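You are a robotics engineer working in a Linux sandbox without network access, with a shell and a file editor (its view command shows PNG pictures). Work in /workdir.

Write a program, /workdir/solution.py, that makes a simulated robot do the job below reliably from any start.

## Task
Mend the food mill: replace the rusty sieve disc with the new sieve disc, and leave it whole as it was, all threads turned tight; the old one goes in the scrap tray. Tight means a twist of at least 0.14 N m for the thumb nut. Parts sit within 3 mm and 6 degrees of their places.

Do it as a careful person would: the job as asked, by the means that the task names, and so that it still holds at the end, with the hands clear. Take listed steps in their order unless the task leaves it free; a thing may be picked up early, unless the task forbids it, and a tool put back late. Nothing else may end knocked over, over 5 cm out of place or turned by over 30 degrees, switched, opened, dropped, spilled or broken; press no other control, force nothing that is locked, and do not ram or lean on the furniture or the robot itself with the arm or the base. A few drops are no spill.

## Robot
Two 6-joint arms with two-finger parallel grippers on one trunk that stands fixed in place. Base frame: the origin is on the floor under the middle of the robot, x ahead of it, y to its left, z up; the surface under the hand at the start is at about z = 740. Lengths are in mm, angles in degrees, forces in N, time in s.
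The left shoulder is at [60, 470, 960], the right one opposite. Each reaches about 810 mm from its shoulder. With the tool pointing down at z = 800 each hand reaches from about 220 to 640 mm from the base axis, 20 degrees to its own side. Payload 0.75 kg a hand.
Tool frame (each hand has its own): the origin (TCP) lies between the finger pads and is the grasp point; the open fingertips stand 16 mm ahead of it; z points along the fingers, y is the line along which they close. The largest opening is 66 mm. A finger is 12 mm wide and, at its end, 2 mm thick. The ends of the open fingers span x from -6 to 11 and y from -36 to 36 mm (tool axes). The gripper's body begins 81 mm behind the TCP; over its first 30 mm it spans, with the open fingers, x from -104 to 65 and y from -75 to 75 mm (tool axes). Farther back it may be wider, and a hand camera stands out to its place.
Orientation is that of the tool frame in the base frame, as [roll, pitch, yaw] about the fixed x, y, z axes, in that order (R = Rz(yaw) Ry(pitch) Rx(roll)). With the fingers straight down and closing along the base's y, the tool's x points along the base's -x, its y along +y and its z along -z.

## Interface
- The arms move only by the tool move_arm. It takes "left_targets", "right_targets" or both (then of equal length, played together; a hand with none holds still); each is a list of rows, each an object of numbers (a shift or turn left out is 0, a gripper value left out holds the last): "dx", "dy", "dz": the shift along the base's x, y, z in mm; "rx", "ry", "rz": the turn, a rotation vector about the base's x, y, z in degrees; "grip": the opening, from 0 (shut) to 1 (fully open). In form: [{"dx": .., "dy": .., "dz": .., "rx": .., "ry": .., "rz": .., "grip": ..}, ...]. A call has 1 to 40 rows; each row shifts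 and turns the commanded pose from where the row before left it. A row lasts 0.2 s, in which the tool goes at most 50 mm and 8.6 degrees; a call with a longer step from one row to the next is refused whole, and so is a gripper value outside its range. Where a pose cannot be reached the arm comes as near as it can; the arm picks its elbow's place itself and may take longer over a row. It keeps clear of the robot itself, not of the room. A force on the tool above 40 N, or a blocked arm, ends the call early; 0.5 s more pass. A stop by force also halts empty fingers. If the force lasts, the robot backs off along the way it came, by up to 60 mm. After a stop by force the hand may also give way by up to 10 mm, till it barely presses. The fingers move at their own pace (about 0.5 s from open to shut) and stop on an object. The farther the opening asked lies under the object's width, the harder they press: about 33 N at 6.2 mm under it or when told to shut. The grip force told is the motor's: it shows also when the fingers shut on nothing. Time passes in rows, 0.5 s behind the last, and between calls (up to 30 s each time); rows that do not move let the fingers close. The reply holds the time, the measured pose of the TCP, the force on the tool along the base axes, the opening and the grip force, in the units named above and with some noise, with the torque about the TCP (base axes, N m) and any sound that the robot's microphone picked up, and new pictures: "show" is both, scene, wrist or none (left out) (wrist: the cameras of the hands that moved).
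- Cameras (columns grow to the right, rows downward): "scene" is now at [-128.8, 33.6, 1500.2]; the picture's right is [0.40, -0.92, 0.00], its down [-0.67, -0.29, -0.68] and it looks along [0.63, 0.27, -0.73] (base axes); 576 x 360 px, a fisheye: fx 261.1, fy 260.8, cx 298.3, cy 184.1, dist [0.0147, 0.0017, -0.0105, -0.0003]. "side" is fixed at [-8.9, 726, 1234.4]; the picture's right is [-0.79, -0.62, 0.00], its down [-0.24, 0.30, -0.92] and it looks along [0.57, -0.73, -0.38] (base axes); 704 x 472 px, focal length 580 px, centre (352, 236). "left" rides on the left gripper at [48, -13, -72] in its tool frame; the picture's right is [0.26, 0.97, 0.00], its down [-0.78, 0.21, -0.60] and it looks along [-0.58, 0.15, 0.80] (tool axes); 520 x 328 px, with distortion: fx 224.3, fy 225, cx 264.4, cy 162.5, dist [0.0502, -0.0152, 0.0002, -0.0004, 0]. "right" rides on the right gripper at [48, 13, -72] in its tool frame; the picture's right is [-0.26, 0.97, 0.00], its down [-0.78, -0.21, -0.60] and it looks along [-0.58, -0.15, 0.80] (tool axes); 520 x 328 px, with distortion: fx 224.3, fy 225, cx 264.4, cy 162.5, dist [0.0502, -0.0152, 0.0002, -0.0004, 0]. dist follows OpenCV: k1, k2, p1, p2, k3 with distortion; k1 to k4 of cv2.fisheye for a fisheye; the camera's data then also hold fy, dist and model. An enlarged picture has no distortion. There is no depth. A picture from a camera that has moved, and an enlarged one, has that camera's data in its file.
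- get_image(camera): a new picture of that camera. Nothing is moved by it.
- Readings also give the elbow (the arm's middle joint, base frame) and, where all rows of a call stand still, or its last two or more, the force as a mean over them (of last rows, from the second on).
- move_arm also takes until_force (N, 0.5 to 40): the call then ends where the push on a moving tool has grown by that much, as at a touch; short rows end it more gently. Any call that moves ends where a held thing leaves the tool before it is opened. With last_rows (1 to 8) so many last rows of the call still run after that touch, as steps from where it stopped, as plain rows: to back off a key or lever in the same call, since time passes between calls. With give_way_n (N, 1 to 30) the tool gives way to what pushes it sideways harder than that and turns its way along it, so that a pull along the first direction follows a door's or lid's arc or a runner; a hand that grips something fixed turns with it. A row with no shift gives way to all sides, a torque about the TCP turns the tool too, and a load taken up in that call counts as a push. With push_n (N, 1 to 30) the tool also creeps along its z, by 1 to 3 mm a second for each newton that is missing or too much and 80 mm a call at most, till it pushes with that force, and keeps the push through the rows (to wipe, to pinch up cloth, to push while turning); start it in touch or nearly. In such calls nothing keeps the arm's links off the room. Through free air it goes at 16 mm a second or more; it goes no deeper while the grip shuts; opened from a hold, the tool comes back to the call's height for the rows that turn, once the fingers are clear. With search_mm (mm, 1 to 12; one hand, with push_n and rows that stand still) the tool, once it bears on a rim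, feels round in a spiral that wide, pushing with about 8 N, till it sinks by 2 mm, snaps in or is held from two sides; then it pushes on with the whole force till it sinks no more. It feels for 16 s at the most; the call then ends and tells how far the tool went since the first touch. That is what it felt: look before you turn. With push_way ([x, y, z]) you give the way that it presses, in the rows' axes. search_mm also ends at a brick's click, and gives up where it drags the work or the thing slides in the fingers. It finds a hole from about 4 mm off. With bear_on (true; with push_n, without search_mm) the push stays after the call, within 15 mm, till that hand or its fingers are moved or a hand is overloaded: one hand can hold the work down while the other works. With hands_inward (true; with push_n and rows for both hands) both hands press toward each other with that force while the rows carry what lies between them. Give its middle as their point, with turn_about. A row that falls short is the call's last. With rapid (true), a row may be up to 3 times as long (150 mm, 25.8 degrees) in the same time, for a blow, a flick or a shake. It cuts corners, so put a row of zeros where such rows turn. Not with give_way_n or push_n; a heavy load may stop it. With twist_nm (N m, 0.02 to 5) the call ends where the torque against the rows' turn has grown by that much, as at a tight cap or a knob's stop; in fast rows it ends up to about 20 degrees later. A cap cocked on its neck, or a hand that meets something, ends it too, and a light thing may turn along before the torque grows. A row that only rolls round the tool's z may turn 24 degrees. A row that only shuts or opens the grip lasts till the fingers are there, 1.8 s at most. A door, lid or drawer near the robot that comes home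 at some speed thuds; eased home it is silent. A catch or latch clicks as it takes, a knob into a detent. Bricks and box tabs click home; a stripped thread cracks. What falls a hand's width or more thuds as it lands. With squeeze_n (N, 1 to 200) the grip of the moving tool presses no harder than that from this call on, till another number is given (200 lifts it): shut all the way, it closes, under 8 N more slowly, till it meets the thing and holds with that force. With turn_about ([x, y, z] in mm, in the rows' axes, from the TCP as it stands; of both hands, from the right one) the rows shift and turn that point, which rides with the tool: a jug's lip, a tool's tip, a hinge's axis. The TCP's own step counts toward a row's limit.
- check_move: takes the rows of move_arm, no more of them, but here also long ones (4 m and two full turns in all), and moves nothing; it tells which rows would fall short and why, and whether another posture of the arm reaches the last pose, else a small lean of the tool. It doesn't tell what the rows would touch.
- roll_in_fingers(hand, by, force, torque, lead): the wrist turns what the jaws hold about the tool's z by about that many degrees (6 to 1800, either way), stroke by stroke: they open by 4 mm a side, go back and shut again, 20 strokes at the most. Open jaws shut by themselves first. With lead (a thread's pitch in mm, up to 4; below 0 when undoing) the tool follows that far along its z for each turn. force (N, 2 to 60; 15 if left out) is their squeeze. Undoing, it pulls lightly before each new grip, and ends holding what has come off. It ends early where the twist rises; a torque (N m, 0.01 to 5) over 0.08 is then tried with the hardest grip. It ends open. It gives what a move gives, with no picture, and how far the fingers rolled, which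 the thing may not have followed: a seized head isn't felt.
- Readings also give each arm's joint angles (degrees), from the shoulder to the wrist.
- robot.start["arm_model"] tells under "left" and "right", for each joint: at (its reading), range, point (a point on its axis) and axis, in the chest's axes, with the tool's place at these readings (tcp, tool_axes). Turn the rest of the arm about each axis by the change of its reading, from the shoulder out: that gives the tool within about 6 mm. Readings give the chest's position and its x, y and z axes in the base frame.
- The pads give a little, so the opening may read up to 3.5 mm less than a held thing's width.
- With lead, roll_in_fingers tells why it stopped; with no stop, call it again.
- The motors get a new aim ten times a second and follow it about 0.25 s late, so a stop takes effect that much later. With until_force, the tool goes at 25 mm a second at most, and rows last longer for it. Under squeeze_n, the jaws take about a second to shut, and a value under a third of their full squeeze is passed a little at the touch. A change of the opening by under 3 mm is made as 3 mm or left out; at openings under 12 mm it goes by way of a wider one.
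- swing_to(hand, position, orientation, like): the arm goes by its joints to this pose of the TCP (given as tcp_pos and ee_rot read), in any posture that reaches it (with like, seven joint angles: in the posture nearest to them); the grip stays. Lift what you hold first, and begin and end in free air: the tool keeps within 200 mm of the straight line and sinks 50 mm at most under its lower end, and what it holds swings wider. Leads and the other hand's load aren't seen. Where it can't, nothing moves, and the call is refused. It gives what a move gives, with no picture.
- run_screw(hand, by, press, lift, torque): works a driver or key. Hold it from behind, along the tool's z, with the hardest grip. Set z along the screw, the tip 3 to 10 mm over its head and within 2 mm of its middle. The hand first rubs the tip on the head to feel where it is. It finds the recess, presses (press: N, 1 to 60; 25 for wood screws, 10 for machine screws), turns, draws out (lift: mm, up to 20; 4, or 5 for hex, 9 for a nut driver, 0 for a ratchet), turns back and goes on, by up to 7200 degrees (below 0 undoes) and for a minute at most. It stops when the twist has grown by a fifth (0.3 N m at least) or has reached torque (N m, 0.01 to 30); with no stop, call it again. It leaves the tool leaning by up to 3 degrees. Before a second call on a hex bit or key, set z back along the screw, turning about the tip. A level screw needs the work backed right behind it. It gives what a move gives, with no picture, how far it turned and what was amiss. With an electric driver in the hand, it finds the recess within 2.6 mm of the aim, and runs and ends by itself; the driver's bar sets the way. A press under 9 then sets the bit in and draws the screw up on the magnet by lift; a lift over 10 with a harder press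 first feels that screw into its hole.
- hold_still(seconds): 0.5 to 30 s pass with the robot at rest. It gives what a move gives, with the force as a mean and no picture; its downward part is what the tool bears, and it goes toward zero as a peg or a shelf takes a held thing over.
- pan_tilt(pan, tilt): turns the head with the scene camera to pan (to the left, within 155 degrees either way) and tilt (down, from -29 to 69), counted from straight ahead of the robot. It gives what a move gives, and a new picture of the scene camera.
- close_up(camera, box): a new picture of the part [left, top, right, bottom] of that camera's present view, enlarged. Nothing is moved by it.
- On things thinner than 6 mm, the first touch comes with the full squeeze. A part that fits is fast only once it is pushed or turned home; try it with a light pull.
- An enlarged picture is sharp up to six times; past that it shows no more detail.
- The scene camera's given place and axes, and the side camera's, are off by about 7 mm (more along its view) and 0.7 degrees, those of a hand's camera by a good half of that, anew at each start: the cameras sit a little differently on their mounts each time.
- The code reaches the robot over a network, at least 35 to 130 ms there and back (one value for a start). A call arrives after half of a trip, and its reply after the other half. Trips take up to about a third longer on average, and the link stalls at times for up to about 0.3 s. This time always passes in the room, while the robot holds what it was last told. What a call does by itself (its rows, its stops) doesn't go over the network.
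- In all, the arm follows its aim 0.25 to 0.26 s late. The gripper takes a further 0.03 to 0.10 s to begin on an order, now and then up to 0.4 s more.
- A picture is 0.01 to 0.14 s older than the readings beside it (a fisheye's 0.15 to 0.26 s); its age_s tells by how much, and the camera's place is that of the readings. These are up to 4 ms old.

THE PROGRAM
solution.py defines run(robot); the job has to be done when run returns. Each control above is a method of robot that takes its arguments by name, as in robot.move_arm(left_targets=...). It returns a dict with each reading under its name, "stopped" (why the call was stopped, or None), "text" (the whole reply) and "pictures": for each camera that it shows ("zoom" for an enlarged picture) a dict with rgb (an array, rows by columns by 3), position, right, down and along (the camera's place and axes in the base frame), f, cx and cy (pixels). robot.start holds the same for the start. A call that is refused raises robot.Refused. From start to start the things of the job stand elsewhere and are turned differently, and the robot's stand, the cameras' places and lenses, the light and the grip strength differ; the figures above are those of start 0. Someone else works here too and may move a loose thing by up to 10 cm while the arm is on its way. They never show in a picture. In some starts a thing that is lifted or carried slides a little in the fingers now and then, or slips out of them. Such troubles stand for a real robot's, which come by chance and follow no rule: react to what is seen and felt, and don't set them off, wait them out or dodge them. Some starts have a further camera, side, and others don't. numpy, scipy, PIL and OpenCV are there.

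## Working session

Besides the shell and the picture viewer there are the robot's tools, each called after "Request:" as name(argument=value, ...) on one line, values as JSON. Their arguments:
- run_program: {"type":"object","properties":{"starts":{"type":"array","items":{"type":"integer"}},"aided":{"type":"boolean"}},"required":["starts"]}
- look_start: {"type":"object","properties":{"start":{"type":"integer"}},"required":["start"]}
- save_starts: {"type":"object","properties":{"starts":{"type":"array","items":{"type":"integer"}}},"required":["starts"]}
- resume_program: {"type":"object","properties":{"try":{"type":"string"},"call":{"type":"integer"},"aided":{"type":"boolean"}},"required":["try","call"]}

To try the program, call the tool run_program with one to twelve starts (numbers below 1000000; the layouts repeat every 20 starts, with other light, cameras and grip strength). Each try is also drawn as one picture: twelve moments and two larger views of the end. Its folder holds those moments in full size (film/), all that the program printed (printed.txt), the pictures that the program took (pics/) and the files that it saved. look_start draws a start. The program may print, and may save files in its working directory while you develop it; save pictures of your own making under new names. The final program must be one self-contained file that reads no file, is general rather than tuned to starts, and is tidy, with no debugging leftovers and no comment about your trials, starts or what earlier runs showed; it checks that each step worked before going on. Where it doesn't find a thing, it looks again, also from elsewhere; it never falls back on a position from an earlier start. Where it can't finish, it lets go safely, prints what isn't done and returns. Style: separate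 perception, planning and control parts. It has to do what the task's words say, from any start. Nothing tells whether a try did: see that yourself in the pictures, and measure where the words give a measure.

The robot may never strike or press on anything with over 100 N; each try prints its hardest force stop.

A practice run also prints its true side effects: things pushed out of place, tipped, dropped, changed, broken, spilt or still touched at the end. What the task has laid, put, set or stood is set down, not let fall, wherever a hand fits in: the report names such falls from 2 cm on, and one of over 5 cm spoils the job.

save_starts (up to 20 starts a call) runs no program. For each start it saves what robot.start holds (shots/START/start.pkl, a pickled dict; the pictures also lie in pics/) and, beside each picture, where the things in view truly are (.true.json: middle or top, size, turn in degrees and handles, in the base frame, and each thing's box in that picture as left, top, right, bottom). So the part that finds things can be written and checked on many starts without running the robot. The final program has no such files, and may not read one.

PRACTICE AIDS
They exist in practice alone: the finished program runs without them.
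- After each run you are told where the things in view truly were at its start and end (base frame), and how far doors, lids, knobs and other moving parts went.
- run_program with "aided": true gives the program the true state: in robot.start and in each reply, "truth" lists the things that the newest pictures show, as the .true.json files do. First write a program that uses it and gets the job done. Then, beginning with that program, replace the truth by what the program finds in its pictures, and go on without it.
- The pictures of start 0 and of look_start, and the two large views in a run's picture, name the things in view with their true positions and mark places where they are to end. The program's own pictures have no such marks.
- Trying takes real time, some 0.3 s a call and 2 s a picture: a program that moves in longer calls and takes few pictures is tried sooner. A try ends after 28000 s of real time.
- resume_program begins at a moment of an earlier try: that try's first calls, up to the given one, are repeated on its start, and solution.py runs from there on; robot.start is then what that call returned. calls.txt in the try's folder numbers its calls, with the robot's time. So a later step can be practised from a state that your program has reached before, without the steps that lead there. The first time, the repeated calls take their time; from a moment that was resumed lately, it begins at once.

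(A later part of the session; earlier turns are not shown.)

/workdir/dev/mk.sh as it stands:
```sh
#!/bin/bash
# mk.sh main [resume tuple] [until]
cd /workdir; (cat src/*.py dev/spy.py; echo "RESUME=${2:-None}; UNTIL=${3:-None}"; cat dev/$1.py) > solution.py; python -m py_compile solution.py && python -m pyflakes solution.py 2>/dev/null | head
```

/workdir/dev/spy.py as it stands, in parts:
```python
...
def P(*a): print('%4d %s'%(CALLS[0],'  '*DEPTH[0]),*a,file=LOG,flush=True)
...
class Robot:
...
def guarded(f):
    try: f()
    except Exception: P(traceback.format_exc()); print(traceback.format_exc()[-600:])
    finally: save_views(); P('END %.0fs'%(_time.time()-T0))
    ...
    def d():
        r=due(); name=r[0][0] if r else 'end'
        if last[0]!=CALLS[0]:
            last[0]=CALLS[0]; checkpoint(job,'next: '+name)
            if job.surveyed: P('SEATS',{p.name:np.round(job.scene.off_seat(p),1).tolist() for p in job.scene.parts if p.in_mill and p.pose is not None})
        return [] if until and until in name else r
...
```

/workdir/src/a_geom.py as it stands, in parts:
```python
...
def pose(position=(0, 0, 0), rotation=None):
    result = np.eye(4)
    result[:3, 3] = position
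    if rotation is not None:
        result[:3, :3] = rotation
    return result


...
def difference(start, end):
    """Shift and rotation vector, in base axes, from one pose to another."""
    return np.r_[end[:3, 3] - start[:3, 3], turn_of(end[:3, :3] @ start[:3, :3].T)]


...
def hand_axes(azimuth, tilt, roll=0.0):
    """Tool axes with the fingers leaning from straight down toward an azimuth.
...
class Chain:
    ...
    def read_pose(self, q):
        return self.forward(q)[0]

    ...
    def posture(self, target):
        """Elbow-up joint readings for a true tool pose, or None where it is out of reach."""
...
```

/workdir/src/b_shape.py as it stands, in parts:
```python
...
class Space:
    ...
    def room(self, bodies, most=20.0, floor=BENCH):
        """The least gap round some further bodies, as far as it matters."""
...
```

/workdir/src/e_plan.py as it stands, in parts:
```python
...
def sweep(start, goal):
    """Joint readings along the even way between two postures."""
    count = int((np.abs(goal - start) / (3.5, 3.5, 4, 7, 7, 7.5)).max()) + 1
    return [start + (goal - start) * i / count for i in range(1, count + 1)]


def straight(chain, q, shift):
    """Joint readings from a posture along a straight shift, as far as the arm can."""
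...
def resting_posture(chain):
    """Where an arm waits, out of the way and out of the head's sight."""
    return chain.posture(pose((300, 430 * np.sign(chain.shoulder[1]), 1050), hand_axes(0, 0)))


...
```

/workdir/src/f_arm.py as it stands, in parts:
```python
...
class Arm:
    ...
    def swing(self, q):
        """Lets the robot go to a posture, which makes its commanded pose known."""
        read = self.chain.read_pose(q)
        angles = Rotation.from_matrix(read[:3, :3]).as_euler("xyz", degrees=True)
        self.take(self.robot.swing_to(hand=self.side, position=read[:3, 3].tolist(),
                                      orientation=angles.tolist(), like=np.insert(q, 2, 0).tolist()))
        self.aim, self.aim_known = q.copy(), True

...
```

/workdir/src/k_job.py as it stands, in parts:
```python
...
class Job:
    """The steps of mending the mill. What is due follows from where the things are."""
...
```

```bash
cd /workdir; cat src/h_eyes.py src/i_hand.py
```

```text
# =============================================================================
# Looking: which pictures to take, and what to learn from them
# =============================================================================

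class Eyes:
    """Takes pictures and keeps the scene up to date."""

    def __init__(self, robot, team, scene):
        self.robot, self.team, self.scene = robot, team, scene

    def look(self, arm, points=None, margin=12.0):
        view, other = arm.look(points, margin), self.team.other(arm)
        view.hands += hand_at(other.tool, other.opening)
        return view

    def overviews(self):
        """Enlarged pictures of the bench from the head, with the arms out of the way."""
        self.team.rest()
        lens = View(self.robot.pan_tilt(pan=0, tilt=52)["pictures"]["scene"])
        return [View(self.robot.close_up(camera="scene", box=box_round(
            lens, box((220, 800), (y - 260, y + 260), (BENCH, BENCH + 100)), 0))["pictures"]["zoom"])
                for y in (-370, 0, 370)]

    def tour(self, middle):
        """Pictures of the bench from the hands, one after another, beginning near a point."""
        spots = grid((320, -440), (700, 440), 220)
        for spot in sorted(spots, key=lambda spot: np.linalg.norm(spot - middle)):
            for arm in self.team.nearest_first(spot):
                options = viewpoints(arm.chain, self.team.things(), spot, 330, (65,))
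                if options:
                    self.team.travel(arm, max(options, key=lambda option: option[0])[2])
                    yield [self.look(arm)]
                    break

    def sightings(self, thing, views, rests, low=(215, -640), high=(820, 640)):
        """The poses that a thing may have, by each of these views alone: best first, with their support."""
        spacing = float(np.clip(thing.radius / 6, 3, 10))
        turns = [upright(0, 0, 0, yaw) @ rest for rest in rests
                 for yaw in np.arange(0, 360 if lean_of(rest) % 179 > 1 else max(thing.period, 1), 8)]
        spots, found = grid(low, high, spacing), []
        for view in views:
            seen = spots[view.inside(view.project(spots), 10)]
            seen = seen[~self.scene.covered(thing, seen + 0.4 * thing.height * UP, view.eye)]
            for guess in scan(thing, view, turns, seen, spacing, 5) if len(seen) else []:
                at, support = fit(thing.shape, guess, [view], freedom(1.3 * spacing, 6), self.scene.placed(thing))
                found.append((at, support * self.scene.evident(thing, at, [view])))
        others = self.team.things(thing, *self.scene.carried_by(thing))
        return sorted((entry for entry in found if others.room([(thing.shape, entry[0])], 5, 0) > -6),
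                      key=lambda entry: -entry[1])

    def survey(self):
        """Finds the things, calibrates the arms, and learns how the mill is put together."""
        scene = self.scene
        for arm in self.team.arms:
            arm.swing(resting_posture(arm.chain))
        views = self.overviews()
        for thing in (scene.bowl, scene.leaflet, scene.tray, scene.new):
            found = self.sightings(thing, views, [np.eye(4)])
            if found and found[0][1] > 0.25:
                thing.pose = found[0][0]
        self.calibrate()
        views = self.confirm(scene.bowl)
        for part in (scene.bridge, scene.nut, scene.old, scene.crank, scene.paddle):
            part.in_mill, part.pose = True, scene.seat(part)
            if part in (scene.crank, scene.paddle):
                part.pose, _ = self.fit_on_spindle(part, views)
                part.yaw_in_mill = yaw_of(inverse(scene.bowl.pose) @ part.pose)
        for thing in (scene.new, scene.tray):
            self.confirm(thing)

    def fit_on_spindle(self, part, views, heights=(0,)):
        """The pose on the spindle at which a part fits some views best, and its support."""
        guesses = [self.scene.seat(part) @ upright(0, 0, height, yaw) for height in heights
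                   for yaw in wrap(np.arange(0, max(part.period, 1), 15), part.period or 360)]
        return max((fit(part.shape, guess, views, freedom(1, 9, 2, 3), self.scene.placed(part), 1)
                    for guess in guesses), key=lambda entry: entry[1])

    def calibrate(self):
        views = []
        for arm in self.team.arms:
            for q in calibration_postures(arm.chain, self.team.things()):
                self.team.travel(arm, q)
                views.append(arm.look())
            self.team.travel(arm, resting_posture(arm.chain))
        if calibrate({arm.side: arm.chain for arm in self.team.arms}, views) > 0.6:
            raise Trouble("the hands' cameras could not be calibrated")

    def circle(self, thing, count, elevations):
        """Pictures of a thing's place from several sides, by a hand that can get there."""
        middle = carry(thing.pose, (0, 0, thing.height / 2))
        for arm in self.team.nearest_first(middle):
            options = viewpoints(arm.chain, self.team.things(), middle, 190 + min(thing.radius, 100), elevations)
            options = [(comfort - 100 * self.scene.covered(thing, middle[None], eye)[0], azimuth_of(middle - eye), q)
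                       for comfort, eye, q in options]
            views, sides = [], []
            while options and len(views) < count:
                _, side, q = max(options, key=lambda option: option[0] + 0.4 * min(
                    [90] + [abs(wrap(option[1] - side)) for side in sides]))
                self.team.travel(arm, q)
                sides.append(side)
                views.append(self.look(arm, thing.outline, 40 * (thing.radius < 150)))
            if views:
                return views
        return []

    def inspect(self, thing, elevations=(40, 55, 70)):
        """Has a close look at a thing; gives the views if they show it near its pose."""
        if thing.pose is None:
            return None
        views, origin = self.circle(thing, 2, elevations), thing.pose[:3, 3]
        reach = 35 + (thing.radius if thing.seat else 0)
        found = [fit(thing.shape, guess, views, freedom(3, 3), self.scene.placed(thing))
                 for guess, _ in self.sightings(thing, views, rests_of(thing), origin - reach, origin + reach)[:4]]
        found = [(at, support * self.scene.evident(thing, at, views)) for at, support in found]
        at, support = max(found, key=lambda entry: entry[1], default=(None, 0))
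        if support > 0.2 and thing.seat:
            at, support = fit(thing.shape, at, views, wobble(thing, at, 4, 6), self.scene.placed(thing))
        if support < 0.35:
            return None
        self.scene.put(thing, at)
        return views

    def peer(self, part):
        """Looks into the bowl from all sides for a part that has fallen; gives the views if they show it."""
        scene = self.scene
        part.pose, part.astray = None, False
        views = self.circle(scene.bowl, 4, (55, 70))
        self.follow_mill(views, 8)
        if scene.paddle.in_mill:
            scene.paddle.pose, _ = self.fit_on_spindle(scene.paddle, views)
        at, support = fit_in_bowl(part, views, scene.bowl.pose, scene.placed())
        if support < 0.36:
            return None
        part.pose = at
        shift, _, lean, _ = scene.off_seat(part)
        part.in_mill = shift < 4 and lean < 10
        part.astray = not part.in_mill
        return views

    def on_spindle(self, part):
        """Whether a part is still on the spindle; that takes more proof if it was last held near the tip."""
        scene = self.scene
        needed = 0.22 if scene.off_seat(part)[1] < part.gates[0] - 3 else 0.33
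        part.pose = scene.seat(part)
        views = self.confirm(scene.bowl, (55, 70))
        self.follow_mill(views, 3)
        part.pose, support = self.fit_on_spindle(part, views, (0, 4, 8, 12))
        part.in_mill = support * scene.evident(part, part.pose, views) > needed
        return part.in_mill

    def find(self, thing):
        """Looks all over for a thing that isn't where it was; gives the views that show it, or None."""
        def follow_up(views):
            for guess, support in self.sightings(thing, views, rests_of(thing))[:4]:
                if support > 0.25 and all(np.linalg.norm(guess[:3, 3] - spot) > 35 for spot in tried):
                    tried.append(guess[:3, 3])
                    self.scene.put(thing, guess)
                    confirmed = self.inspect(thing)
                    if confirmed:
                        return confirmed

        middle, tried = np.zeros(3) if thing.pose is None else thing.pose[:3, 3], []
        searches = [lambda: follow_up(self.overviews()), lambda: thing.seat and self.peer(thing)]
        for search in searches[::-1] if thing.astray else searches:
            views = search()
            if views:
                return views
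        return next(filter(None, map(follow_up, self.tour(middle))), None)

    def confirm(self, thing, elevations=(40, 55, 70)):
        """Close views of a thing, wherever it now is."""
        views = self.inspect(thing, elevations) or self.find(thing)
        if not views:
            raise Trouble(f"the {thing.name} is nowhere to be seen")
        return views

    def post(self, worker):
        """Has the other arm watch the top of the mill, across the worker's line of sight; None if it can't."""
        watcher = self.team.other(worker)
        top = carry(self.scene.bowl.pose, (0, 0, 140))
        along = azimuth_of(top - worker.camera[:3, 3])

        def crossing(eye):
            return abs(np.sin(np.radians(azimuth_of(top - eye) - along)))

        x, y, depth = carry(inverse(watcher.camera), top)
        if 260 < depth < 350 and max(abs(x), abs(y + 0.25 * depth)) < 40 and crossing(watcher.camera[:3, 3]) > 0.7:
            return watcher
        options = viewpoints(watcher.chain, self.team.things(), top, 310, (20, 28))
        for _, _, q in sorted(options, key=lambda option: -option[0] - 30 * crossing(option[1])):
            path = self.team.gap(watcher, q) > 35 and self.team.way(watcher, q)
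            if path:
                self.team.go(watcher, path)
                return watcher

    def watch(self, watcher, *parts):
        """A picture of the mill's upper half and of these parts."""
        top = carry(self.scene.bowl.pose, box((-100, 100), (-70, 70), (RIM,)))
        return self.look(watcher, np.vstack([top, carry(self.scene.bowl.pose, [(0, 0, TIP + 10)]),
                                             *[part.outline for part in parts]]), 5)

    def follow_mill(self, views, shift):
        """Fits the mill anew, and makes the views agree on it."""
        scene = self.scene
        if not any(scene.refit(scene.bowl, [view], freedom(shift, shift / 2 + 1)) for view in views):
            raise Lost(scene.bowl)
        if len(views) > 1:
            for view in views:
                scene.anchor(view)
            scene.refit(scene.bowl, views, freedom(1, 1))

    def check_grip(self, arm, views, share=1.0):
        """Sees how the held part sits in the fingers; False if the views don't show it there."""
        part = arm.load
        if not self.scene.refit(part, views, share * slips(part, arm.tool), least=0.28):
            return False
        arm.grasp = inverse(part.pose) @ arm.tool
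        return True


# =============================================================================
# Control: taking, leaving and seating parts
# =============================================================================

class Handler:
    """Moves parts between the mill and the bench, guided by the cameras."""

    def __init__(self, team, eyes, scene):
        self.team, self.eyes, self.scene = team, eyes, scene

    def hover_over(self, part):
        """How far over its grasp a hand can safely look at a part."""
        if part.in_mill:
            return max(HOVER, TIP + 22 - part.seat - part.grip)
        return max(HOVER + 15, way_out(self.scene, part))

    def locate(self, arm, part, shift):
        """Sees from where the hand is just where a part lies."""
        scene = self.scene
        if part.in_mill or part.astray:
            view = self.eyes.look(arm, scene.bowl.outline, 0)
            self.eyes.follow_mill([view], shift)
            found = part.astray or scene.refit(part, [view], freedom(1.5, 8, 3, 4), least=0.25)
        else:
            found = scene.refit(part, [self.eyes.look(arm, part.outline, shift + 5)], freedom(shift, 6, 2))
        if not found:
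            raise Lost(part)

    def pick(self, arm, part, grasp):
        """Takes a part by its hub and lifts it clear."""
        arm.focus = PAD
        self.team.travel(arm, arm.chain.posture(raised(standing(part) @ grasp, self.hover_over(part))))
        self.locate(arm, part, 8)
        arm.grip(part.width + SPARE)
        arm.slide(raised(standing(part) @ grasp, 24), 15, across=1.5, height=3, angle=1.5)
        self.locate(arm, part, 3)
        arm.slide(raised(standing(part) @ grasp, 8), 8, across=1.0, height=3, angle=1.0)
        if arm.slide(standing(part) @ grasp, 8) > 4 or abs(arm.grip(0) - part.width + 1.5) > 3:
            raise Lost(part)
        arm.load, arm.grasp = part, grasp
        self.lift(arm)

    def lift(self, arm):
        """Draws the held part straight up, off the spindle or the bench; leaves it if it sticks."""
        part, start = arm.load, arm.tool
        height = max(way_out(self.scene, part), 10)
        for rise_to in np.linspace(9, height, int(height / 25) + 2):
            arm.follow(arm.line(raised(start, rise_to), 6), free=False)
            if arm.force[2] < -4:
                arm.lower(start, past=0)
                self.withdraw(arm, part)
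                raise Stuck(part)
        part.in_mill = part.astray = False

    def withdraw(self, arm, part):
        """Opens the fingers and takes them up, away from a part."""
        arm.load = None
        arm.grip(part.width + SPARE)
        arm.follow(straight(arm.chain, arm.q, self.hover_over(part) * UP))

    def feel_grip(self, arm):
        """Looks how the held part sits in the fingers."""
        view = self.eyes.look(arm, arm.load.outline, 15)
        return self.eyes.check_grip(arm, [view]) or self.eyes.check_grip(arm, [view], 2.0)

    def put_down(self, arm, at, into=None):
        """Sets the held part down at a pose, which may be inside some thing, and lets go."""
        part = arm.load
        self.team.travel(arm, arm.chain.posture(raised(at @ arm.grasp, HOVER)))
        self.feel_grip(arm)
        if into and not self.scene.refit(into, [self.eyes.look(arm, into.outline)], freedom(8, 4), least=0.25):
            raise Lost(into)
        arm.focus = inverse(arm.grasp)[:3, 3]
        arm.slide(raised(at @ arm.grasp, 12), 10, across=2, height=3, angle=1)
        arm.lower(at @ arm.grasp)
        self.withdraw(arm, part)
        part.pose = pose((*part.pose[:2, 3], at[2, 3]), at[:3, :3])

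    def align(self, arm, watcher, goal, height):
        """Brings the held part in line with the spindle, at a height over its seat."""
        part = arm.load
        for _ in range(4):
            views = [self.eyes.look(arm, np.vstack([self.scene.bowl.outline, part.outline]), 0)]
            views += [self.eyes.watch(watcher, part)] if watcher else []
            self.eyes.follow_mill(views, 3)
            if not (self.eyes.check_grip(arm, views, 0.5) or self.eyes.check_grip(arm, views, 1.5)):
                raise Trouble(f"the {part.name} can't be seen in the fingers")
            arm.focus = carry(inverse(arm.grasp), (0, 0, part.bore))
            error = arm.error(goal(height))
            if np.linalg.norm(error[:2]) < 0.5 and np.linalg.norm(error[3:]) < 1.0:
                break
            arm.settle(goal(height), across=0.4, height=2.5, angle=0.6)
            if np.linalg.norm(error[:2]) < 1.5 and np.linalg.norm(error[3:]) < 2.0:
                break

    def thread_on(self, arm):
        """Lowers the held part over the spindle onto its seat."""
        part = arm.load

        def goal(height):
            return raised(self.scene.seat(part), height) @ arm.grasp

        self.team.travel(arm, arm.chain.posture(goal(lift_for(part))))
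        self.feel_grip(arm)
        gates, setbacks = list(part.gates), 0
        arm.slide(goal(lift_for(part)), 10, across=1.5, height=3, angle=1.5)
        height, watcher = lift_for(part), self.eyes.post(arm)
        while True:
            self.align(arm, watcher, goal, height)
            gates = [gate for gate in gates if gate + 6 < height]
            stop = gates[0] + 5 if gates else part.rest
            part.in_mill = stop < part.gates[0]
            left = arm.lower(goal(stop), past=0 if gates else 6)
            if left < 3 and not gates:
                return
            setbacks += left >= 3
            if setbacks > 6:
                raise Trouble(f"the {part.name} doesn't go onto its seat")
            height = stop + left + (6 if left >= 3 else 0)
            if left >= 3:
                arm.follow(arm.line(goal(height), 6), free=False)

    def swing_crank(self, twist):
        """Turns the crank back by a twist, or some of it: the fingers shut gently round where its knob belongs."""
        scene, crank = self.scene, self.scene.crank
        goal = scene.seat(crank) @ upright(0, 0, 0, twist - np.clip(twist, -14, 14))
        space = self.team.things(crank)
        for arm in self.team.nearest_first(goal[:3, 3]):
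            tools = [goal @ grasp_at(KNOB, azimuth, tilt) for azimuth in (0, 180) for tilt in (0, 15, -15, 30)]
            tools = [tool for tool in tools
                     if ease(arm.chain, tool, raised(tool, 35)) > 0 and space.room(hand_at(tool, OPEN)) > 3]
            if tools:
                arm.focus = PAD
                self.team.travel(arm, arm.chain.posture(raised(tools[0], 35)))
                arm.grip(OPEN)
                arm.slide(tools[0], 8, across=0.6, height=3, angle=1.5)
                arm.grip(KNOB_WIDTH, 3)
                arm.grip(KNOB_WIDTH + SPARE)
                arm.follow(straight(arm.chain, arm.q, 35 * UP))
                return
        raise Trouble("the crank's knob is out of reach")
```

```bash
cd /workdir; cat src/j_nut.py src/k_job.py src/l_run.py; cat dev/spy.py dev/m_job.py dev/m_inj.py dev/m_dbg.py
```

```text
class NutDriver:
    """Turns the thumb nut stroke by stroke, bearing down on it so that the mill stays put."""

    PITCH = 1.0
    PRESS = 7.0                         # N; more where the nut is tight
    TIGHT = 0.28                        # N m

    def __init__(self, team, eyes, scene):
        self.team, self.eyes, self.scene, self.nut = team, eyes, scene, scene.nut
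        self.arm = self.tilt = self.azimuths = None
        self.tight = False

    def plan(self):
        """Chooses the arm, and the sweep of its strokes."""
        top = raised(self.scene.seat(self.nut), self.nut.rest)
        options = [(*stroke_range(arm.chain, top), arm) for arm in self.team.nearest_first(top[:3, 3])]
        options = [option for option in options if option[1]]
        if not options:
            raise Trouble("no arm can turn the thumb nut")
        self.tilt, self.azimuths, self.arm = max(options, key=lambda option: len(option[1]) // 4 - option[0])

    def tool_at(self, azimuth):
        return stroke_pose(self.nut.pose, azimuth, self.tilt)

    @property
    def azimuth(self):
        middle = np.mean(self.azimuths)
        return middle + wrap(azimuth_of(-self.arm.tool[:3, 0]) - middle)

    def measure(self, shift=4):
        """Sees from the hand where the mill is; gives the nut's height over its seat."""
        scene, nut = self.scene, self.nut
        view = self.eyes.look(self.arm, scene.bowl.outline, 0)
        self.eyes.follow_mill([view], shift)
        nut.pose = raised(scene.seat(nut), scene.off_seat(nut)[1])
        if not scene.refit(nut, [view], np.diag([0.4, 0.4, shift, 0, 0, 0])[:3], least=0.25):
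            raise Lost(nut)
        return scene.off_seat(nut)[1]

    def approach(self, azimuth):
        """Brings the open fingers round the nut."""
        arm = self.arm
        arm.focus = np.zeros(3)
        self.team.travel(arm, posture_over(arm.chain, self.tool_at(azimuth), 35))
        self.measure(8)
        arm.grip(self.nut.width + 12)
        arm.slide(raised(self.tool_at(azimuth), 15), 10, across=1.0, height=3, angle=1.0)
        arm.slide(self.tool_at(azimuth), 8, across=1.0, height=2, angle=1.0)

    def grasp(self, azimuth, firm):
        """Centres the fingers on the nut, shuts them and bears down."""
        arm = self.arm
        arm.settle(self.tool_at(azimuth), across=0.5, height=1.2, angle=0.6)
        if abs(arm.grip(0, 30) - self.nut.width + 1) > 2.5:
            raise Lost(self.nut)
        arm.press(self.PRESS + 5 * firm)

    def turn_to(self, azimuth, step=23.0, **options):
        """Turns the hand, as it stands, about the spindle; False if the robot stopped it."""
        arm, path = self.arm, [self.arm.q]
        way, hub = azimuth - self.azimuth, pose(carry(arm.tool, (0, 0, PAD[2])))
        for by in np.linspace(0, way, int(abs(way) / step) + 2)[1:]:
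            path.append(arm.chain.true_joints(hub @ upright(0, 0, 0, by) @ inverse(hub) @ arm.tool, path[-1])
                        if self.tilt else arm.q - by * np.eye(6)[5])
            if path[-1] is None:
                raise Trouble("the arm can't follow the thumb nut round")
        return arm.follow(path[1:], free=False, **options)

    def stroke(self, end, **options):
        """Turns the nut briskly; False if the robot stopped it."""
        return self.turn_to((self.azimuth + end) / 2, **options) and self.turn_to(end, **options)

    def let_go(self):
        self.arm.relax()
        self.arm.grip(self.nut.width + 12)

    def leave(self):
        self.arm.follow(straight(self.arm.chain, self.arm.q, 35 * UP))

    def unscrew(self):
        """Undoes the nut until it rises no more."""
        self.plan()
        self.tight = False
        start, end = self.azimuths[0], self.azimuths[-1]
        rise = self.PITCH * (end - start) / 360
        self.approach(start)
        heights = [self.measure()]
        while len(heights) < 3 or heights[-1] < 0.7 * self.nut.rest or heights[-1] - heights[-3] > 1.2 * rise:
            if len(heights) * rise > 2.5 * self.nut.rest:
                raise Trouble("the thumb nut doesn't come loose")
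            firm = heights[-1] < 1.2 and heights[-1] - heights[0] < 0.5
            self.grasp(start, firm)
            if not firm or self.turn_to(start + 40, 4):
                self.stroke(end)
            self.let_go()
            self.turn_to(start)
            heights.append(self.measure())
        self.leave()

    def creep(self, end):
        """Turns the nut on by little steps, while the fingers stay in place on it; True once it is tight."""
        arm, lowest, twists = self.arm, self.arm.tool[2, 3] - 4, [0.0]
        while self.azimuth > end and arm.tool[2, 3] > lowest and len(twists) < 60:
            if not self.turn_to(self.azimuth - (2 if twists[-1] > self.TIGHT else 4 if twists[-1] > 0.1 else 12), 6):
                break
            twists.append(arm.torque[2])
            if min(twists[-2:]) > self.TIGHT:
                return True
        return False

    def screw_on(self):
        """Runs the nut down its thread and turns it tight."""
        self.plan()
        start, end = self.azimuths[-1], self.azimuths[0]
        drop = self.PITCH * (start - end) / 360
        self.approach(start)
        checked = tight = False
        for _ in range(int(2.5 * self.nut.rest / drop)):
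            careful = self.measure() < drop + 0.8 or checked
            self.grasp(start, careful)
            tight = careful and self.creep(end)
            checked = not careful and not self.stroke(end, twist_nm=0.2)
            self.let_go()
            if tight:
                break
            self.turn_to(start)
        self.tight = tight and self.measure() < 1.5
        self.leave()


# =============================================================================
# The job
# =============================================================================

class Job:
    """The steps of mending the mill. What is due follows from where the things are."""

    MOST_STEPS = 70
    MOST_FAULTS = 4

    def __init__(self, robot):
        self.robot, self.scene = robot, Scene()
        self.team = Team(robot, self.scene)
        self.eyes = Eyes(robot, self.team, self.scene)
        self.handler = Handler(self.team, self.eyes, self.scene)
        self.driver = NutDriver(self.team, self.eyes, self.scene)
        self.surveyed = self.scrapped = self.checked = False

    def due(self):
        """The steps that are left, in their order: (words, function, arguments)."""
        scene = self.scene
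        mended = self.scrapped and not scene.old.in_mill
        steps = [(not self.surveyed, "find the things", self.survey)]
        steps += [(thing.missing, f"find the {thing.name}", self.recover, thing) for thing in scene.things]
        steps += [(part.astray, f"take the {part.name} out of the bowl", self.rescue, part) for part in scene.parts]
        steps += [(scene.old.in_mill and part.in_mill, f"take off the {part.name}", self.remove, part)
                  for part in scene.parts[:1:-1]]
        steps += [(not mended, "put the rusty disc in the scrap tray", self.scrap)]
        steps += [(not (mended and scene.seated(part)) or self.team.holder(part),
                   f"put on the {part.name}", self.install, part) for part in scene.parts[1:]]
        steps += [(not self.driver.tight, "turn the thumb nut tight", self.tighten),
                  (not self.checked, "check the mill", self.check)]
        return [step[1:] for step in steps if step[0]]

    def mend(self):
        """Does what is due until nothing is. What moves or slips is looked for and taken up again."""
        faults = 0
        for _ in range(self.MOST_STEPS):
            if not self.due():
                return self.team.rest()
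            _, step, *things = self.due()[0]
            try:
                step(*things)
            except Lost as lost:
                lost.thing.missing = True
            except (Trouble, self.robot.Refused):
                faults += 1
                if faults == self.MOST_FAULTS:
                    raise
                self.empty_hands()
                for thing in (self.scene.bowl, *things):
                    thing.missing = self.surveyed
        raise Trouble("too much went wrong")

    def survey(self):
        self.eyes.survey()
        self.surveyed = True

    def take(self, part, choose):
        """The arm that holds a part; if none does, the one that a function chooses picks it up."""
        if self.team.holder(part):
            return self.team.holder(part)
        for _ in range(4):
            if lean_of(part.pose) < UPRIGHT:
                arm, grasp = choose(part)
                self.handler.pick(arm, part, grasp)
                return arm
            if not self.set_up(part):
                break
        raise Trouble(f"the {part.name} has fallen so that it can't be set up")

    def set_up(self, part):
        """Takes a fallen part out of the bowl, or turns it toward upright; False if no hand can."""
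        for arm in self.team.nearest_first(part.pose[:3, 3]):
            plan = righting(arm.chain, self.scene, self.team.things(part), part)
            if plan:
                self.handler.pick(arm, part, plan[0])
                self.handler.put_down(arm, plan[1])
                if not self.eyes.inspect(part):
                    raise Lost(part)
                return True
        return False

    def easiest(self, part, first=None):
        """An arm and a grasp for an upright part."""
        for arm in sorted(self.team.arms, key=lambda arm: arm is not first):
            options = grasps_for(arm.chain, self.team.things(part), part, standing(part), way_out(self.scene, part))
            if options:
                return arm, options[0][1]
        raise Trouble(f"the {part.name} is out of reach")

    def for_seat(self, part, at):
        """An arm and a grasp that take a part at a pose and also seat it, or None."""
        for arm in self.team.arms:
            grasp = grasp_for_seat(arm.chain, self.team.things(part), self.scene, part, at)
            if grasp is not None:
                return arm, grasp

    def lay_aside(self, arm, near, suits=lambda at: True):
        part = arm.load
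        at = next(filter(suits, places_for(arm.chain, self.scene, self.team.things(), part, arm.grasp, near)), None)
        if at is None:
            raise Trouble(f"there is no room for the {part.name}")
        self.handler.put_down(arm, at)

    def remove(self, part):
        """Takes the topmost part off the spindle and lays it beside the mill."""
        if part is self.scene.nut:
            self.driver.unscrew()
        arm = self.take(part, lambda part: self.easiest(part, self.driver.arm if part is self.scene.nut else None))
        self.lay_aside(arm, self.scene.bowl.pose[:3, 3] + (0, 200 * np.sign(arm.chain.shoulder[1]), 0))

    def scrap(self):
        """Puts the rusty disc in the tray; it goes by way of the bench if it has to change hands."""
        scene, team, old = self.scene, self.team, self.scene.old
        bearer = team.nearest_first(scene.tray.pose[:3, 3])[0]
        arm = self.take(old, lambda part: self.easiest(part, bearer))
        space = team.things()
        value, at = max(((worth(arm.chain, space, old, at, arm.grasp, HOVER), at)
                         for at in alike_poses(old, raised(scene.tray.pose, TRAY_FLOOR))), key=lambda entry: entry[0])
        if value < 0:
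            other = team.other(arm)
            self.lay_aside(arm, MIDWAY, lambda at: np.linalg.norm((at[:3, 3] - other.chain.shoulder)[:2]) < 660
                           and grasps_for(other.chain, space, old, at, HOVER))
            return team.retire(arm)
        self.handler.put_down(arm, at, scene.tray)
        self.handler.locate(arm, old, 5)
        self.scrapped = np.abs(carry(inverse(scene.tray.pose), old.pose[:3, 3])).max() < 20

    def install(self, part):
        """Puts a part on the spindle; first somewhere else, if the hand that can take it can't seat it."""
        scene = self.scene
        if self.uncover(part):
            return
        arm = self.take(part, lambda part: self.for_seat(part, standing(part)) or self.easiest(part))
        value, at = best_seat(arm.chain, self.team.things(), scene, part, arm.grasp)
        if value < 0:
            return self.lay_aside(arm, MIDWAY, lambda at: self.for_seat(part, at))
        part.yaw_in_mill = yaw_of(inverse(scene.bowl.pose) @ at)
        self.handler.thread_on(arm)
        self.handler.withdraw(arm, part)
        self.handler.locate(arm, part, 3)

    def tighten(self):
        """Screws the nut on; one that doesn't get tight on its seat is taken off again."""
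        self.driver.screw_on()
        if not self.driver.tight:
            self.remove(self.scene.nut)

    def check(self):
        """Looks the mill over. A crank that the nut has dragged along is turned back, and the nut tried again."""
        scene = self.scene
        for _ in range(14):
            views = self.eyes.confirm(scene.bowl)
            scene.crank.pose, _ = self.eyes.fit_on_spindle(scene.crank, views)
            twist = scene.off_seat(scene.crank)[3]
            if abs(twist) < 3:
                break
            self.driver.tight = False
            self.handler.swing_crank(twist)
        for part in (scene.bridge, scene.crank, scene.nut):
            if not scene.refit(part, views, freedom(1.5, 6, 3, 4), least=0.25):
                raise Lost(part)
        self.checked = self.driver.tight and all(map(scene.seated, scene.parts[1:]))

    def uncover(self, part):
        """Takes off the topmost part that lies over this one; False if there is none."""
        above = [other for other in self.scene.parts if other.in_mill and other.seat > part.seat]
        if above:
            self.remove(above[-1])
        return bool(above)

    def recover(self, thing):
        """Finds a thing again. A part that is nowhere to be seen may lie in the bowl, under the others."""
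        self.clear_hands()
        if not thing.seat:
            self.eyes.confirm(thing)
        elif not (thing.in_mill and self.eyes.on_spindle(thing)) and not self.eyes.find(thing):
            thing.pose, thing.astray = None, False
            if not self.uncover(self.scene.old):
                raise Trouble(f"the {thing.name} is nowhere to be seen")
            return
        thing.missing = False

    def rescue(self, part):
        """Gets a part out of the bowl, or else takes off what is in the way."""
        if not self.set_up(part):
            part.missing = True
            if not self.uncover(self.scene.old):
                raise Trouble(f"the {part.name} has fallen so that it can't be taken")

    def clear_hands(self):
        """Takes the hands, with what they hold, away from whatever they are near."""
        for arm in self.team.arms:
            if self.team.things().room(arm.bodies(arm.tool)) < 15:
                arm.relax()
                if arm.load:
                    self.handler.lift(arm)
                else:
                    arm.grip(max(arm.opening, self.scene.bridge.width + 10))
                    arm.follow(straight(arm.chain, arm.q, HOVER * UP))

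    def empty_hands(self):
        """Sets down what the hands hold, and takes them away."""
        self.clear_hands()
        for arm in self.team.arms:
            if arm.load:
                self.lay_aside(arm, arm.tool[:3, 3])
        self.team.rest()


def run(robot):
    job = Job(robot)
    try:
        job.mend()
    except (Trouble, robot.Refused) as trouble:
        left = [words for words, *_ in job.due()] or ["take the hands to their rest"]
        print(f"Stopped: {trouble}. Not done: {'; '.join(left)}.")
        try:
            job.empty_hands()
        except (Trouble, robot.Refused) as further:
            print(f"The hands could not be cleared: {further}.")


# ---------------------------------------------------------------- development only
import pickle, time as _time, os, traceback
np.set_printoptions(precision=2,suppress=True,linewidth=220)
LOG=open('log.txt','w'); DEPTH=[0]; SAVED=[]; CALLS=[0]; TRUTH={}; T0=_time.time(); JOB=[None]
def P(*a): print('%4d %s'%(CALLS[0],'  '*DEPTH[0]),*a,file=LOG,flush=True)
def brief(x):
    if isinstance(x,Thing): return x.name
    if isinstance(x,Arm): return x.side
    if isinstance(x,Exception): return type(x).__name__+' '+str(x)
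    if isinstance(x,View): return 'V%s'%getattr(x,'n','?')
    if isinstance(x,np.ndarray) and x.shape==(4,4): return '<%.1f %.1f %.1f y%.1f l%.1f>'%(*x[:3,3],yaw_of(x),lean_of(x))
    if isinstance(x,np.ndarray): return str(x) if x.size<8 else 'arr'
    if isinstance(x,(list,tuple)): return '['+','.join(brief(i) for i in x[:5])+']'
    if isinstance(x,(float,np.floating)): return '%.2f'%x
    if isinstance(x,(int,str,bool,np.bool_,np.integer)) or x is None: return str(x)
    return type(x).__name__
def spy(cls,*names,after=None,quiet=False):
    for name in names:
        def make(f,name):
            def g(self,*a,**k):
                head='%s(%s)'%(name,', '.join(brief(x) for x in ([self] if isinstance(self,Arm) else [])+list(a)))
                if not quiet: P(head)
                DEPTH[0]+=1
                try: r=f(self,*a,**k)
                except Exception as e:
                    DEPTH[0]-=1; P('!!',name,type(e).__name__,brief(list(e.args))); raise
                DEPTH[0]-=1
                extra=after(self,*a) if after else ''
                if quiet: P(head,'->',brief(r),extra)
                elif r is not None or extra: P('=',name,brief(r),extra)
                return r
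            return g
        if hasattr(cls,name): setattr(cls,name,make(getattr(cls,name),name))
_init=View.__init__
def _vinit(self,picture):
    _init(self,picture)
    if picture.get('_new'):
        picture['_new']=False; self.n=len(SAVED); self.call=CALLS[0]; SAVED.append(self)
View.__init__=_vinit
_fit=fit; LAST=[None]
def fit(shape,guess,views,steps,others=(),tries=2):
    r=_fit(shape,guess,views,steps,others,tries); LAST[0]=(difference(guess,r[0]),r[1])
    name=[t.name for t in JOB[0].scene.things if t.shape is shape] if JOB[0] else []
    if name and QUIET[0]==0:
        for v in views: v.__dict__.setdefault('fits',{})[name[0]]=(guess,r[0],r[1],steps,[([t.name for t in JOB[0].scene.things if t.shape is o[0]][0],o[1]) for o in others])
    return r
QUIET=[0]
class Robot:
    def __init__(self,robot): self.robot=robot; self.start=robot.start; self.Refused=robot.Refused
    def __getattr__(self,name):
        f=getattr(self.robot,name)
        def g(**k):
            CALLS[0]+=1; r=f(**k)
            for p in (r.get('pictures') or {}).values(): p['_new']=True
            for t in r.get('truth') or []: TRUTH.setdefault(t['name'],{}).update(t,call=CALLS[0])
            if r.get('stopped'): P('STOP',name,r['stopped'])
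            if r.get('sound'): P('SOUND',r['sound'])
            return r
        return g
def tell(*names):
    out=[]
    for n,t in TRUTH.items():
        if any(k in n for k in names) and t['call']>CALLS[0]-12: out.append('%s %s y%s t%s'%(n.split()[-1] if 'rusty' not in n else 'rusty',[int(v) for v in t.get('centre') or t.get('top')],t.get('yaw'),t.get('tilt')))
    return ' T: '+'; '.join(out) if out else ''
def save_views():
    out=[]
    for v in SAVED:
        d={k:x for k,x in v.__dict__.items() if k not in('hands','tensor','rgb')}; d['hand_poses']=[t for _,t in v.hands]
        d['png']=cv2.imencode('.png',np.ascontiguousarray(v.rgb))[1]; out.append(d)
    pickle.dump(out,open('views.pkl','wb'))
STATES={}
def checkpoint(job,name):
    STATES[CALLS[0]]=dict(name=name,things={t.name:{k:v for k,v in t.__dict__.items() if k in('pose','in_mill','yaw_in_mill','missing','astray')} for t in job.scene.things},job=(job.surveyed,job.scrapped,job.checked,job.driver.tight),
        arms=[dict(chain=dict(a.chain.__dict__),aim=a.aim.copy(),trim=a.trim.copy(),bias=a.bias.copy(),grasp=a.grasp,load=a.load and a.load.name) for a in job.team.arms])
    pickle.dump(STATES,open('states.pkl','wb')); P('CHECKPOINT',name,'%.0fs'%(_time.time()-T0))
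def restore(robot,run,call):
    s=int(run.split('start')[1]); st=pickle.load(open('/workdir/shots/%d/start.pkl'%(s%20),'rb')); state=pickle.load(open('/workdir/runs/%s/states.pkl'%run,'rb'))[call]
    CALLS[0]=call; r=robot.hold_still(seconds=.5); st.update({k:v for k,v in r.items() if k not in('pictures','chest position','chest axes')})
    st['pictures']={c:robot.get_image(camera=c)['pictures'][c] for c in('left','right')}
    robot.start=st; job=Job(robot); by={t.name:t for t in job.scene.things}
    for n,d in state['things'].items(): by[n].__dict__.update(d)
    job.surveyed,job.scrapped,job.checked,job.driver.tight=state.get('job',(True,False,False,False))
    for a,d in zip(job.team.arms,state['arms']):
        a.chain.__dict__.update(d['chain']); a.aim,a.trim,a.bias,a.grasp=d['aim'],d['trim'],d['bias'],d['grasp']; a.load=by.get(d['load']); a.take(r)
    return job
def guarded(f):
    try: f()
    except Exception: P(traceback.format_exc()); print(traceback.format_exc()[-600:])
    finally: save_views(); P('END %.0fs'%(_time.time()-T0))
TURN=NutDriver.turn_to
spy(Scene,'refit',quiet=True,after=lambda s,t,*a:'s%.2f d%s %s'%(LAST[0][1],LAST[0][0],brief(t.pose)))
spy(Scene,'anchor',quiet=True,after=lambda s,*a:'s%.2f d%s'%(LAST[0][1],LAST[0][0][:3]))
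spy(Eyes,'survey','calibrate','inspect','find','post','peer','on_spindle')
spy(Eyes,"sightings","fit_on_spindle",quiet=True)
spy(Arm,'grip','press','lower',quiet=True,after=lambda s,*a:'F%s'%s.force)
spy(Arm,'settle',quiet=True,after=lambda s,t,*a:str(s.error(t)))
_cal=calibrate
def calibrate(chains,views):
    r=_cal(chains,views); P('calibrated',len(views),r,*[c.errors for c in chains.values()]); return r
spy(Handler,'swing_crank','pick','put_down','align','thread_on','locate','feel_grip',after=lambda s,*a:'')
spy(Handler,'withdraw','lift',quiet=True,after=lambda s,arm,*a:'F%s'%arm.force)
spy(NutDriver,'unscrew','approach','screw_on','creep')
spy(NutDriver,'turn_to',quiet=True,after=lambda s,*a:'az%.1f F%s Tz%.2f'%(s.azimuth,s.arm.force,s.arm.torque[2]))
spy(NutDriver,'measure',quiet=True,after=lambda s,*a:tell('bowl','nut','crank'))
spy(Job,'recover','set_up','rescue','check','tighten','uncover','empty_hands','clear_hands')
spy(Job,'take','lay_aside','scrap','remove','install',after=lambda s,*a:tell(*([a[0].name.split()[-1]] if a and isinstance(a[0],Thing) else []),'bowl'))
def verbose():
    _send=Arm.send
    def send(self,rows,**o):
        a0=self.q; r=_send(self,rows,**o)
        P('send',self.side,len(rows),'q',self.q.round(1),'res',self.aim_for(self.q)-self.aim,'trim',self.trim,'F',self.force,'T',self.torque,[l for l in self.reply['text'].split('\n') if 'short' in l or 'reach' in l or 'near' in l]); return r
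    Arm.send=send

def stepwise(job,until=None):
    due=job.due; last=[None]
    def d():
        r=due(); name=r[0][0] if r else 'end'
        if last[0]!=CALLS[0]:
            last[0]=CALLS[0]; checkpoint(job,'next: '+name)
            if job.surveyed: P('SEATS',{p.name:np.round(job.scene.off_seat(p),1).tolist() for p in job.scene.parts if p.in_mill and p.pose is not None})
        return [] if until and until in name else r
    job.due=d
    try: job.mend(); print('DONE')
    except (Trouble,job.robot.Refused) as e:
        job.due=due; print('FAILED',e,[w for w,*_ in job.due()]); P('FAILED',e); checkpoint(job,'failed'); P(traceback.format_exc()); job.empty_hands()
def run(robot):
    robot=Robot(robot); job=JOB[0]=restore(robot,*RESUME[:2]) if RESUME else Job(robot)
    guarded(lambda: stepwise(job,UNTIL))
def run(robot):
    robot=Robot(robot); job=JOB[0]=restore(robot,*RESUME[:2]) if RESUME else Job(robot)
    rng=np.random.default_rng(int(abs(robot.start['left_tcp_pos'][0])*10)+SEED); left={p.name:1 for p in job.scene.parts if any(k in p.name for k in WHICH)}
    job.MOST_STEPS=150
    _travel=Team.travel; _go=Team.go
    def go(self,arm,path):
        part=arm.load
        if part and path and left.get(part.name) and (rng.random()<0.6 or job.scrapped or part is job.scene.old):
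            left[part.name]=0
            k=int(len(path)*rng.random()**1.5)
            if k: arm.follow(path[:k])
            P('INJECT',part.name,brief(part.pose),'bowl',brief(job.scene.bowl.pose),k,len(path))
            arm.load=None; arm.grip(part.width+8); robot.hold_still(seconds=1.5); arm.grip(0)
            raise Dropped(part)
        _go(self,arm,path)
    Team.go=go
    _recover=Job.recover
    def recover(self,thing):
        _recover(self,thing); P('FOUND',thing.name,brief(thing.pose),'mid',None if thing.pose is None else carry(thing.pose,(thing.shape.corners.min(0)+thing.shape.corners.max(0))/2),'astray',thing.astray,'in_mill',thing.in_mill,tell(thing.name.split()[0] if 'new' not in thing.name else 'sieve','bowl'))
    Job.recover=recover
    guarded(lambda: stepwise(job,UNTIL))
SEED=0; WHICH=('nut','crank','bridge','paddle','disc')
def run(robot):
    robot=Robot(robot); job=JOB[0]=restore(robot,*RESUME[:2]); verbose()
    _s=Arm.send
    def send(self,rows,**o):
        r=_s(self,rows,**o)
        if np.abs(self.aim_for(self.q)-self.aim).max()>4: P(self.reply['text'][:900].replace('\n',' | ')); P('aim',self.aim); raise ValueError
        return r
    Arm.send=send
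    guarded(lambda: stepwise(job,'put on'))
```

```bash
cd /workdir; ls runs | tail -12; tail -30 runs/037_start14/log.txt | cut -c1-1100
```

```text
034_start4
034_start9
035_start0
036_start0
036_start14
036_start15
036_start16
036_start17
036_start18
036_start19
036_start4
037_start14
  File "solution.py", line 2312, in rescue
    if not self.set_up(part):
           ~~~~~~~~~~~^^^^^^
  File "solution.py", line 2373, in g
    try: r=f(self,*a,**k)
           ~^^^^^^^^^^^^^
  File "solution.py", line 2203, in set_up
    self.handler.put_down(arm, plan[1])
    ~~~~~~~~~~~~~~~~~~~~~^^^^^^^^^^^^^^
  File "solution.py", line 2373, in g
    try: r=f(self,*a,**k)
           ~^^^^^^^^^^^^^
  File "solution.py", line 1921, in put_down
    self.team.travel(arm, arm.chain.posture(raised(at @ arm.grasp, HOVER)))
    ~~~~~~~~~~~~~~~~^^^^^^^^^^^^^^^^^^^^^^^^^^^^^^^^^^^^^^^^^^^^^^^^^^^^^^^
  File "solution.py", line 1616, in travel
    self.go(arm, path)
    ~~~~~~~^^^^^^^^^^^
  File "solution.py", line 1621, in go
    if not arm.follow(path):
           ~~~~~~~~~~^^^^^^
  File "solution.py", line 1461, in follow
    if not self.send(rows, **options):
           ~~~~~~~~~^^^^^^^^^^^^^^^^^
  File "solution.py", line 2481, in send
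    if np.abs(self.aim_for(self.q)-self.aim).max()>4: P(self.reply['text'][:900].replace('\n',' | ')); P('aim',self.aim); raise ValueError
                                                                                                                          ^^^^^^^^^^^^^^^^
ValueError

 375  END 314s
```

```bash
cd /workdir; grep -n -B14 "Traceback" runs/037_start14/log.txt | cut -c1-1300
```

```text
27- 369        grip(right, 0) -> 18.90 F[-1.  -0.4 -0.2]
28- 370          send right 7 q [ 47.8  29.7 100.1  -9.2  19.    9.6] res [-0.12  0.36  0.12  0.29 -0.39 -0.57] trim [ 0.05 -0.   -0.11 -0.09 -0.03  0.07] F [ 2.   3.  -1.9] T [-0.02 -0.03  0.  ] []
29- 371          send right 10 q [47.8 27.1 99.2 -7.7 22.6  8.3] res [-0.07  0.32 -0.03  0.14 -0.06 -0.1 ] trim [ 0.05 -0.   -0.11 -0.09 -0.03  0.07] F [ 2.4  2.4 -0.9] T [-0.11  0.08  0.  ] []
30- 372          send right 10 q [47.7 24.4 98.7 -6.  25.4  6.3] res [-0.16  0.1   0.56  0.6  -0.65 -0.71] trim [ 0.05 -0.   -0.11 -0.09 -0.03  0.07] F [ 1.9  1.6 -0.8] T [ 0.03 -0.08  0.03] []
31- 373          send right 10 q [47.8 22.3 97.2 -5.5 29.3  6.1] res [-0.02  0.15  0.44  0.14 -0.34  0.2 ] trim [ 0.05 -0.   -0.11 -0.09 -0.03  0.07] F [ 1.3  1.8 -0.5] T [-0.11  0.06  0.04] []
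32- 374          send right 10 q [47.8 20.2 95.6 -4.6 33.   4.7] res [-0.02 -0.01  0.54  0.24 -0.2  -0.3 ] trim [ 0.05 -0.   -0.11 -0.09 -0.03  0.07] F [-1.8 -0.9 -1.2] T [ 0.04 -0.04  0.02] []
33- 374        lift(right) -> None F[-1.8 -0.9 -1.2]
34- 374      put_down(right, <298.0 60.0 740.0 y-64.2 l0.0>)
35- 375        send right 36 q [ 82.1  45.5  73.6 -57.5  62.3 -75.1] res [ 0.13 -5.26  0.45  2.75  2.43 -5.  ] trim [ 0.05 -0.   -0.11 -0.09 -0.03  0.07] F [-0.1  1.8  0.8] T [-0.05  0.03 -0.07] ["right hand out of reach, approached as far as the arm can: row 30 (row 30: the arm would meet the robot's body; short by 7.0 mm and 0.0 degrees)"]
36- 375        clock: 835.3 | left_tcp_pos: [291.5, 436.3, 1049.9] | left_ee_rot: [179.5, -0.1, 177.9] | left_force: [0.7, -0.3, -0.3] | left_wrist_torque: [0.0, -0.03, -0.01] | left_width: 42.2 | left_grip_force: 0.0 | left_joint angles: [8.7, -23.6, 0.0, 115.3, -0.5, 88.4, 6.6] | left_elbow: [-4.9, 480.0, 1259.0] | right_tcp_pos: [284.1, 56.8, 853.1] | right_ee_rot: [178.7, -50.0, 6.9] | right_force: [-0.1, 1.8, 0.8] | right_wrist_torque: [-0.05, 0.03, -0.07] | right_width: 18.9 | right_grip_force: 33.4 | right_joint angles: [82.0, 45.5, 0.0, 73.6, -57.5, 62.3, -75.1] | right_elbow: [95.0, -216.9, 1128.0] | right hand out of reach, approached as far as the arm can: row 30 (row 30: the arm would meet the robot's body; short by 7.0 mm and 0.0 degrees) | right joints allow a turn about the tool's z of: [250.0, -100.0] | chest position: [0.2, -0.1, 959.7] | chest axes: [[1.0, 0.0, 0.0], [0.0, 1.0, 0.0], [0.0, 0.0, 1.0]] | head pan, tilt: [0.1, 5
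37- 375        aim [ 81.88  49.25  72.98 -60.39  59.98 -70.15]
38- 375      !! put_down ValueError []
39- 375    !! set_up ValueError []
40- 375  !! rescue ValueError []
41: 375  Traceback (most recent call last):
```

```bash
cd /workdir; cat > dev/m_probe.py <<'EOF'
import re
def run(robot):
    robot=Robot(robot); job=JOB[0]=Job(robot)
    def main():
        out=[]
        for arm in job.team.arms: arm.swing(resting_posture(arm.chain))
        arm=job.team.arms[0]; ch=arm.chain
        for az,tilt,roll in [(0,26,0),(0,50,0),(0,70,0),(0,50,180),(45,50,0),(-45,50,0),(180,26,0),(0,0,0),(90,50,0)]:
            for y in (-400,-250,-100,50,150):
                for z in (780,880,1000):
                    start=None
                    for x in (440,400,360,320,280):
                        t=pose((x,y,z),hand_axes(az,tilt,roll)); q=ch.posture(t)
                        if ch.room(q)>3: start=t; break
                    if start is None: continue
                    path=sweep(arm.aim,q); path=path[::len(path)//12+1]+[q]
                    tail=straight(ch,q,np.array([100-start[0,3],0,0]))[1:]
                    rows=[]; last=ch.read_pose(arm.aim)
                    for p in path+tail:
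                        n=ch.read_pose(p); rows.append(dict(zip(("dx","dy","dz","rx","ry","rz"),map(float,difference(last,n))))); last=n
                    try: r=robot.check_move(right_targets=rows[:40])
                    except robot.Refused as e: P('refused',e); continue
                    m=re.search(r"row (\d+): the arm would meet the robot's body; short by ([\d.]+)",r['text'])
                    out.append(dict(az=az,tilt=tilt,roll=roll,y=y,z=z,path=path+tail,n=len(path),text=r['text']))
                    P(az,tilt,roll,y,z,len(path),len(tail),r['text'][:260].replace('\n',' | '))
        pickle.dump(out,open('probe.pkl','wb'))
    guarded(main)
EOF
dev/mk.sh m_probe
```

```text
(no output)
```

Request:
run_program(starts=[0], aided=true)

```text
start 0: the program ran to its end; ended at 9 s after 88 calls; force stops 0; side effects: none; picture: runs/038_start0/film.png
truly, at the start (base frame, mm): food mill bowl middle [439.0, -46.0, 821.0], turned -48.0 degrees; sieve disc middle [534.0, -342.0, 753.0], turned 177.0 degrees; mill paddle middle [475.0, -92.0, 821.0], turned -48.0 degrees; mill bridge middle [467.0, -83.0, 843.0], turned -48.0 degrees; mill crank middle [468.0, -112.0, 883.0], turned -88.0 degrees; thumb nut middle [467.0, -83.0, 894.0], turned -48.0 degrees; rusty sieve disc middle [467.0, -83.0, 786.0], turned -48.0 degrees; scrap tray top [525.0, 295.0, 744.0], turned -90.0 degrees
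truly, at the end (base frame, mm): food mill bowl middle [439.0, -46.0, 821.0], turned -48.0 degrees; sieve disc middle [534.0, -342.0, 753.0], turned 177.0 degrees; mill paddle middle [475.0, -92.0, 821.0], turned -48.0 degrees; mill bridge middle [467.0, -83.0, 843.0], turned -48.0 degrees; mill crank middle [468.0, -112.0, 883.0], turned -88.0 degrees; thumb nut middle [467.0, -83.0, 894.0], turned -48.0 degrees; rusty sieve disc middle [467.0, -83.0, 786.0], turned -48.0 degrees; scrap tray top [525.0, 295.0, 744.0], turned -90.0 degrees; scrap tray middle [525.0, 295.0, 752.0], turned -90.0 degrees
```

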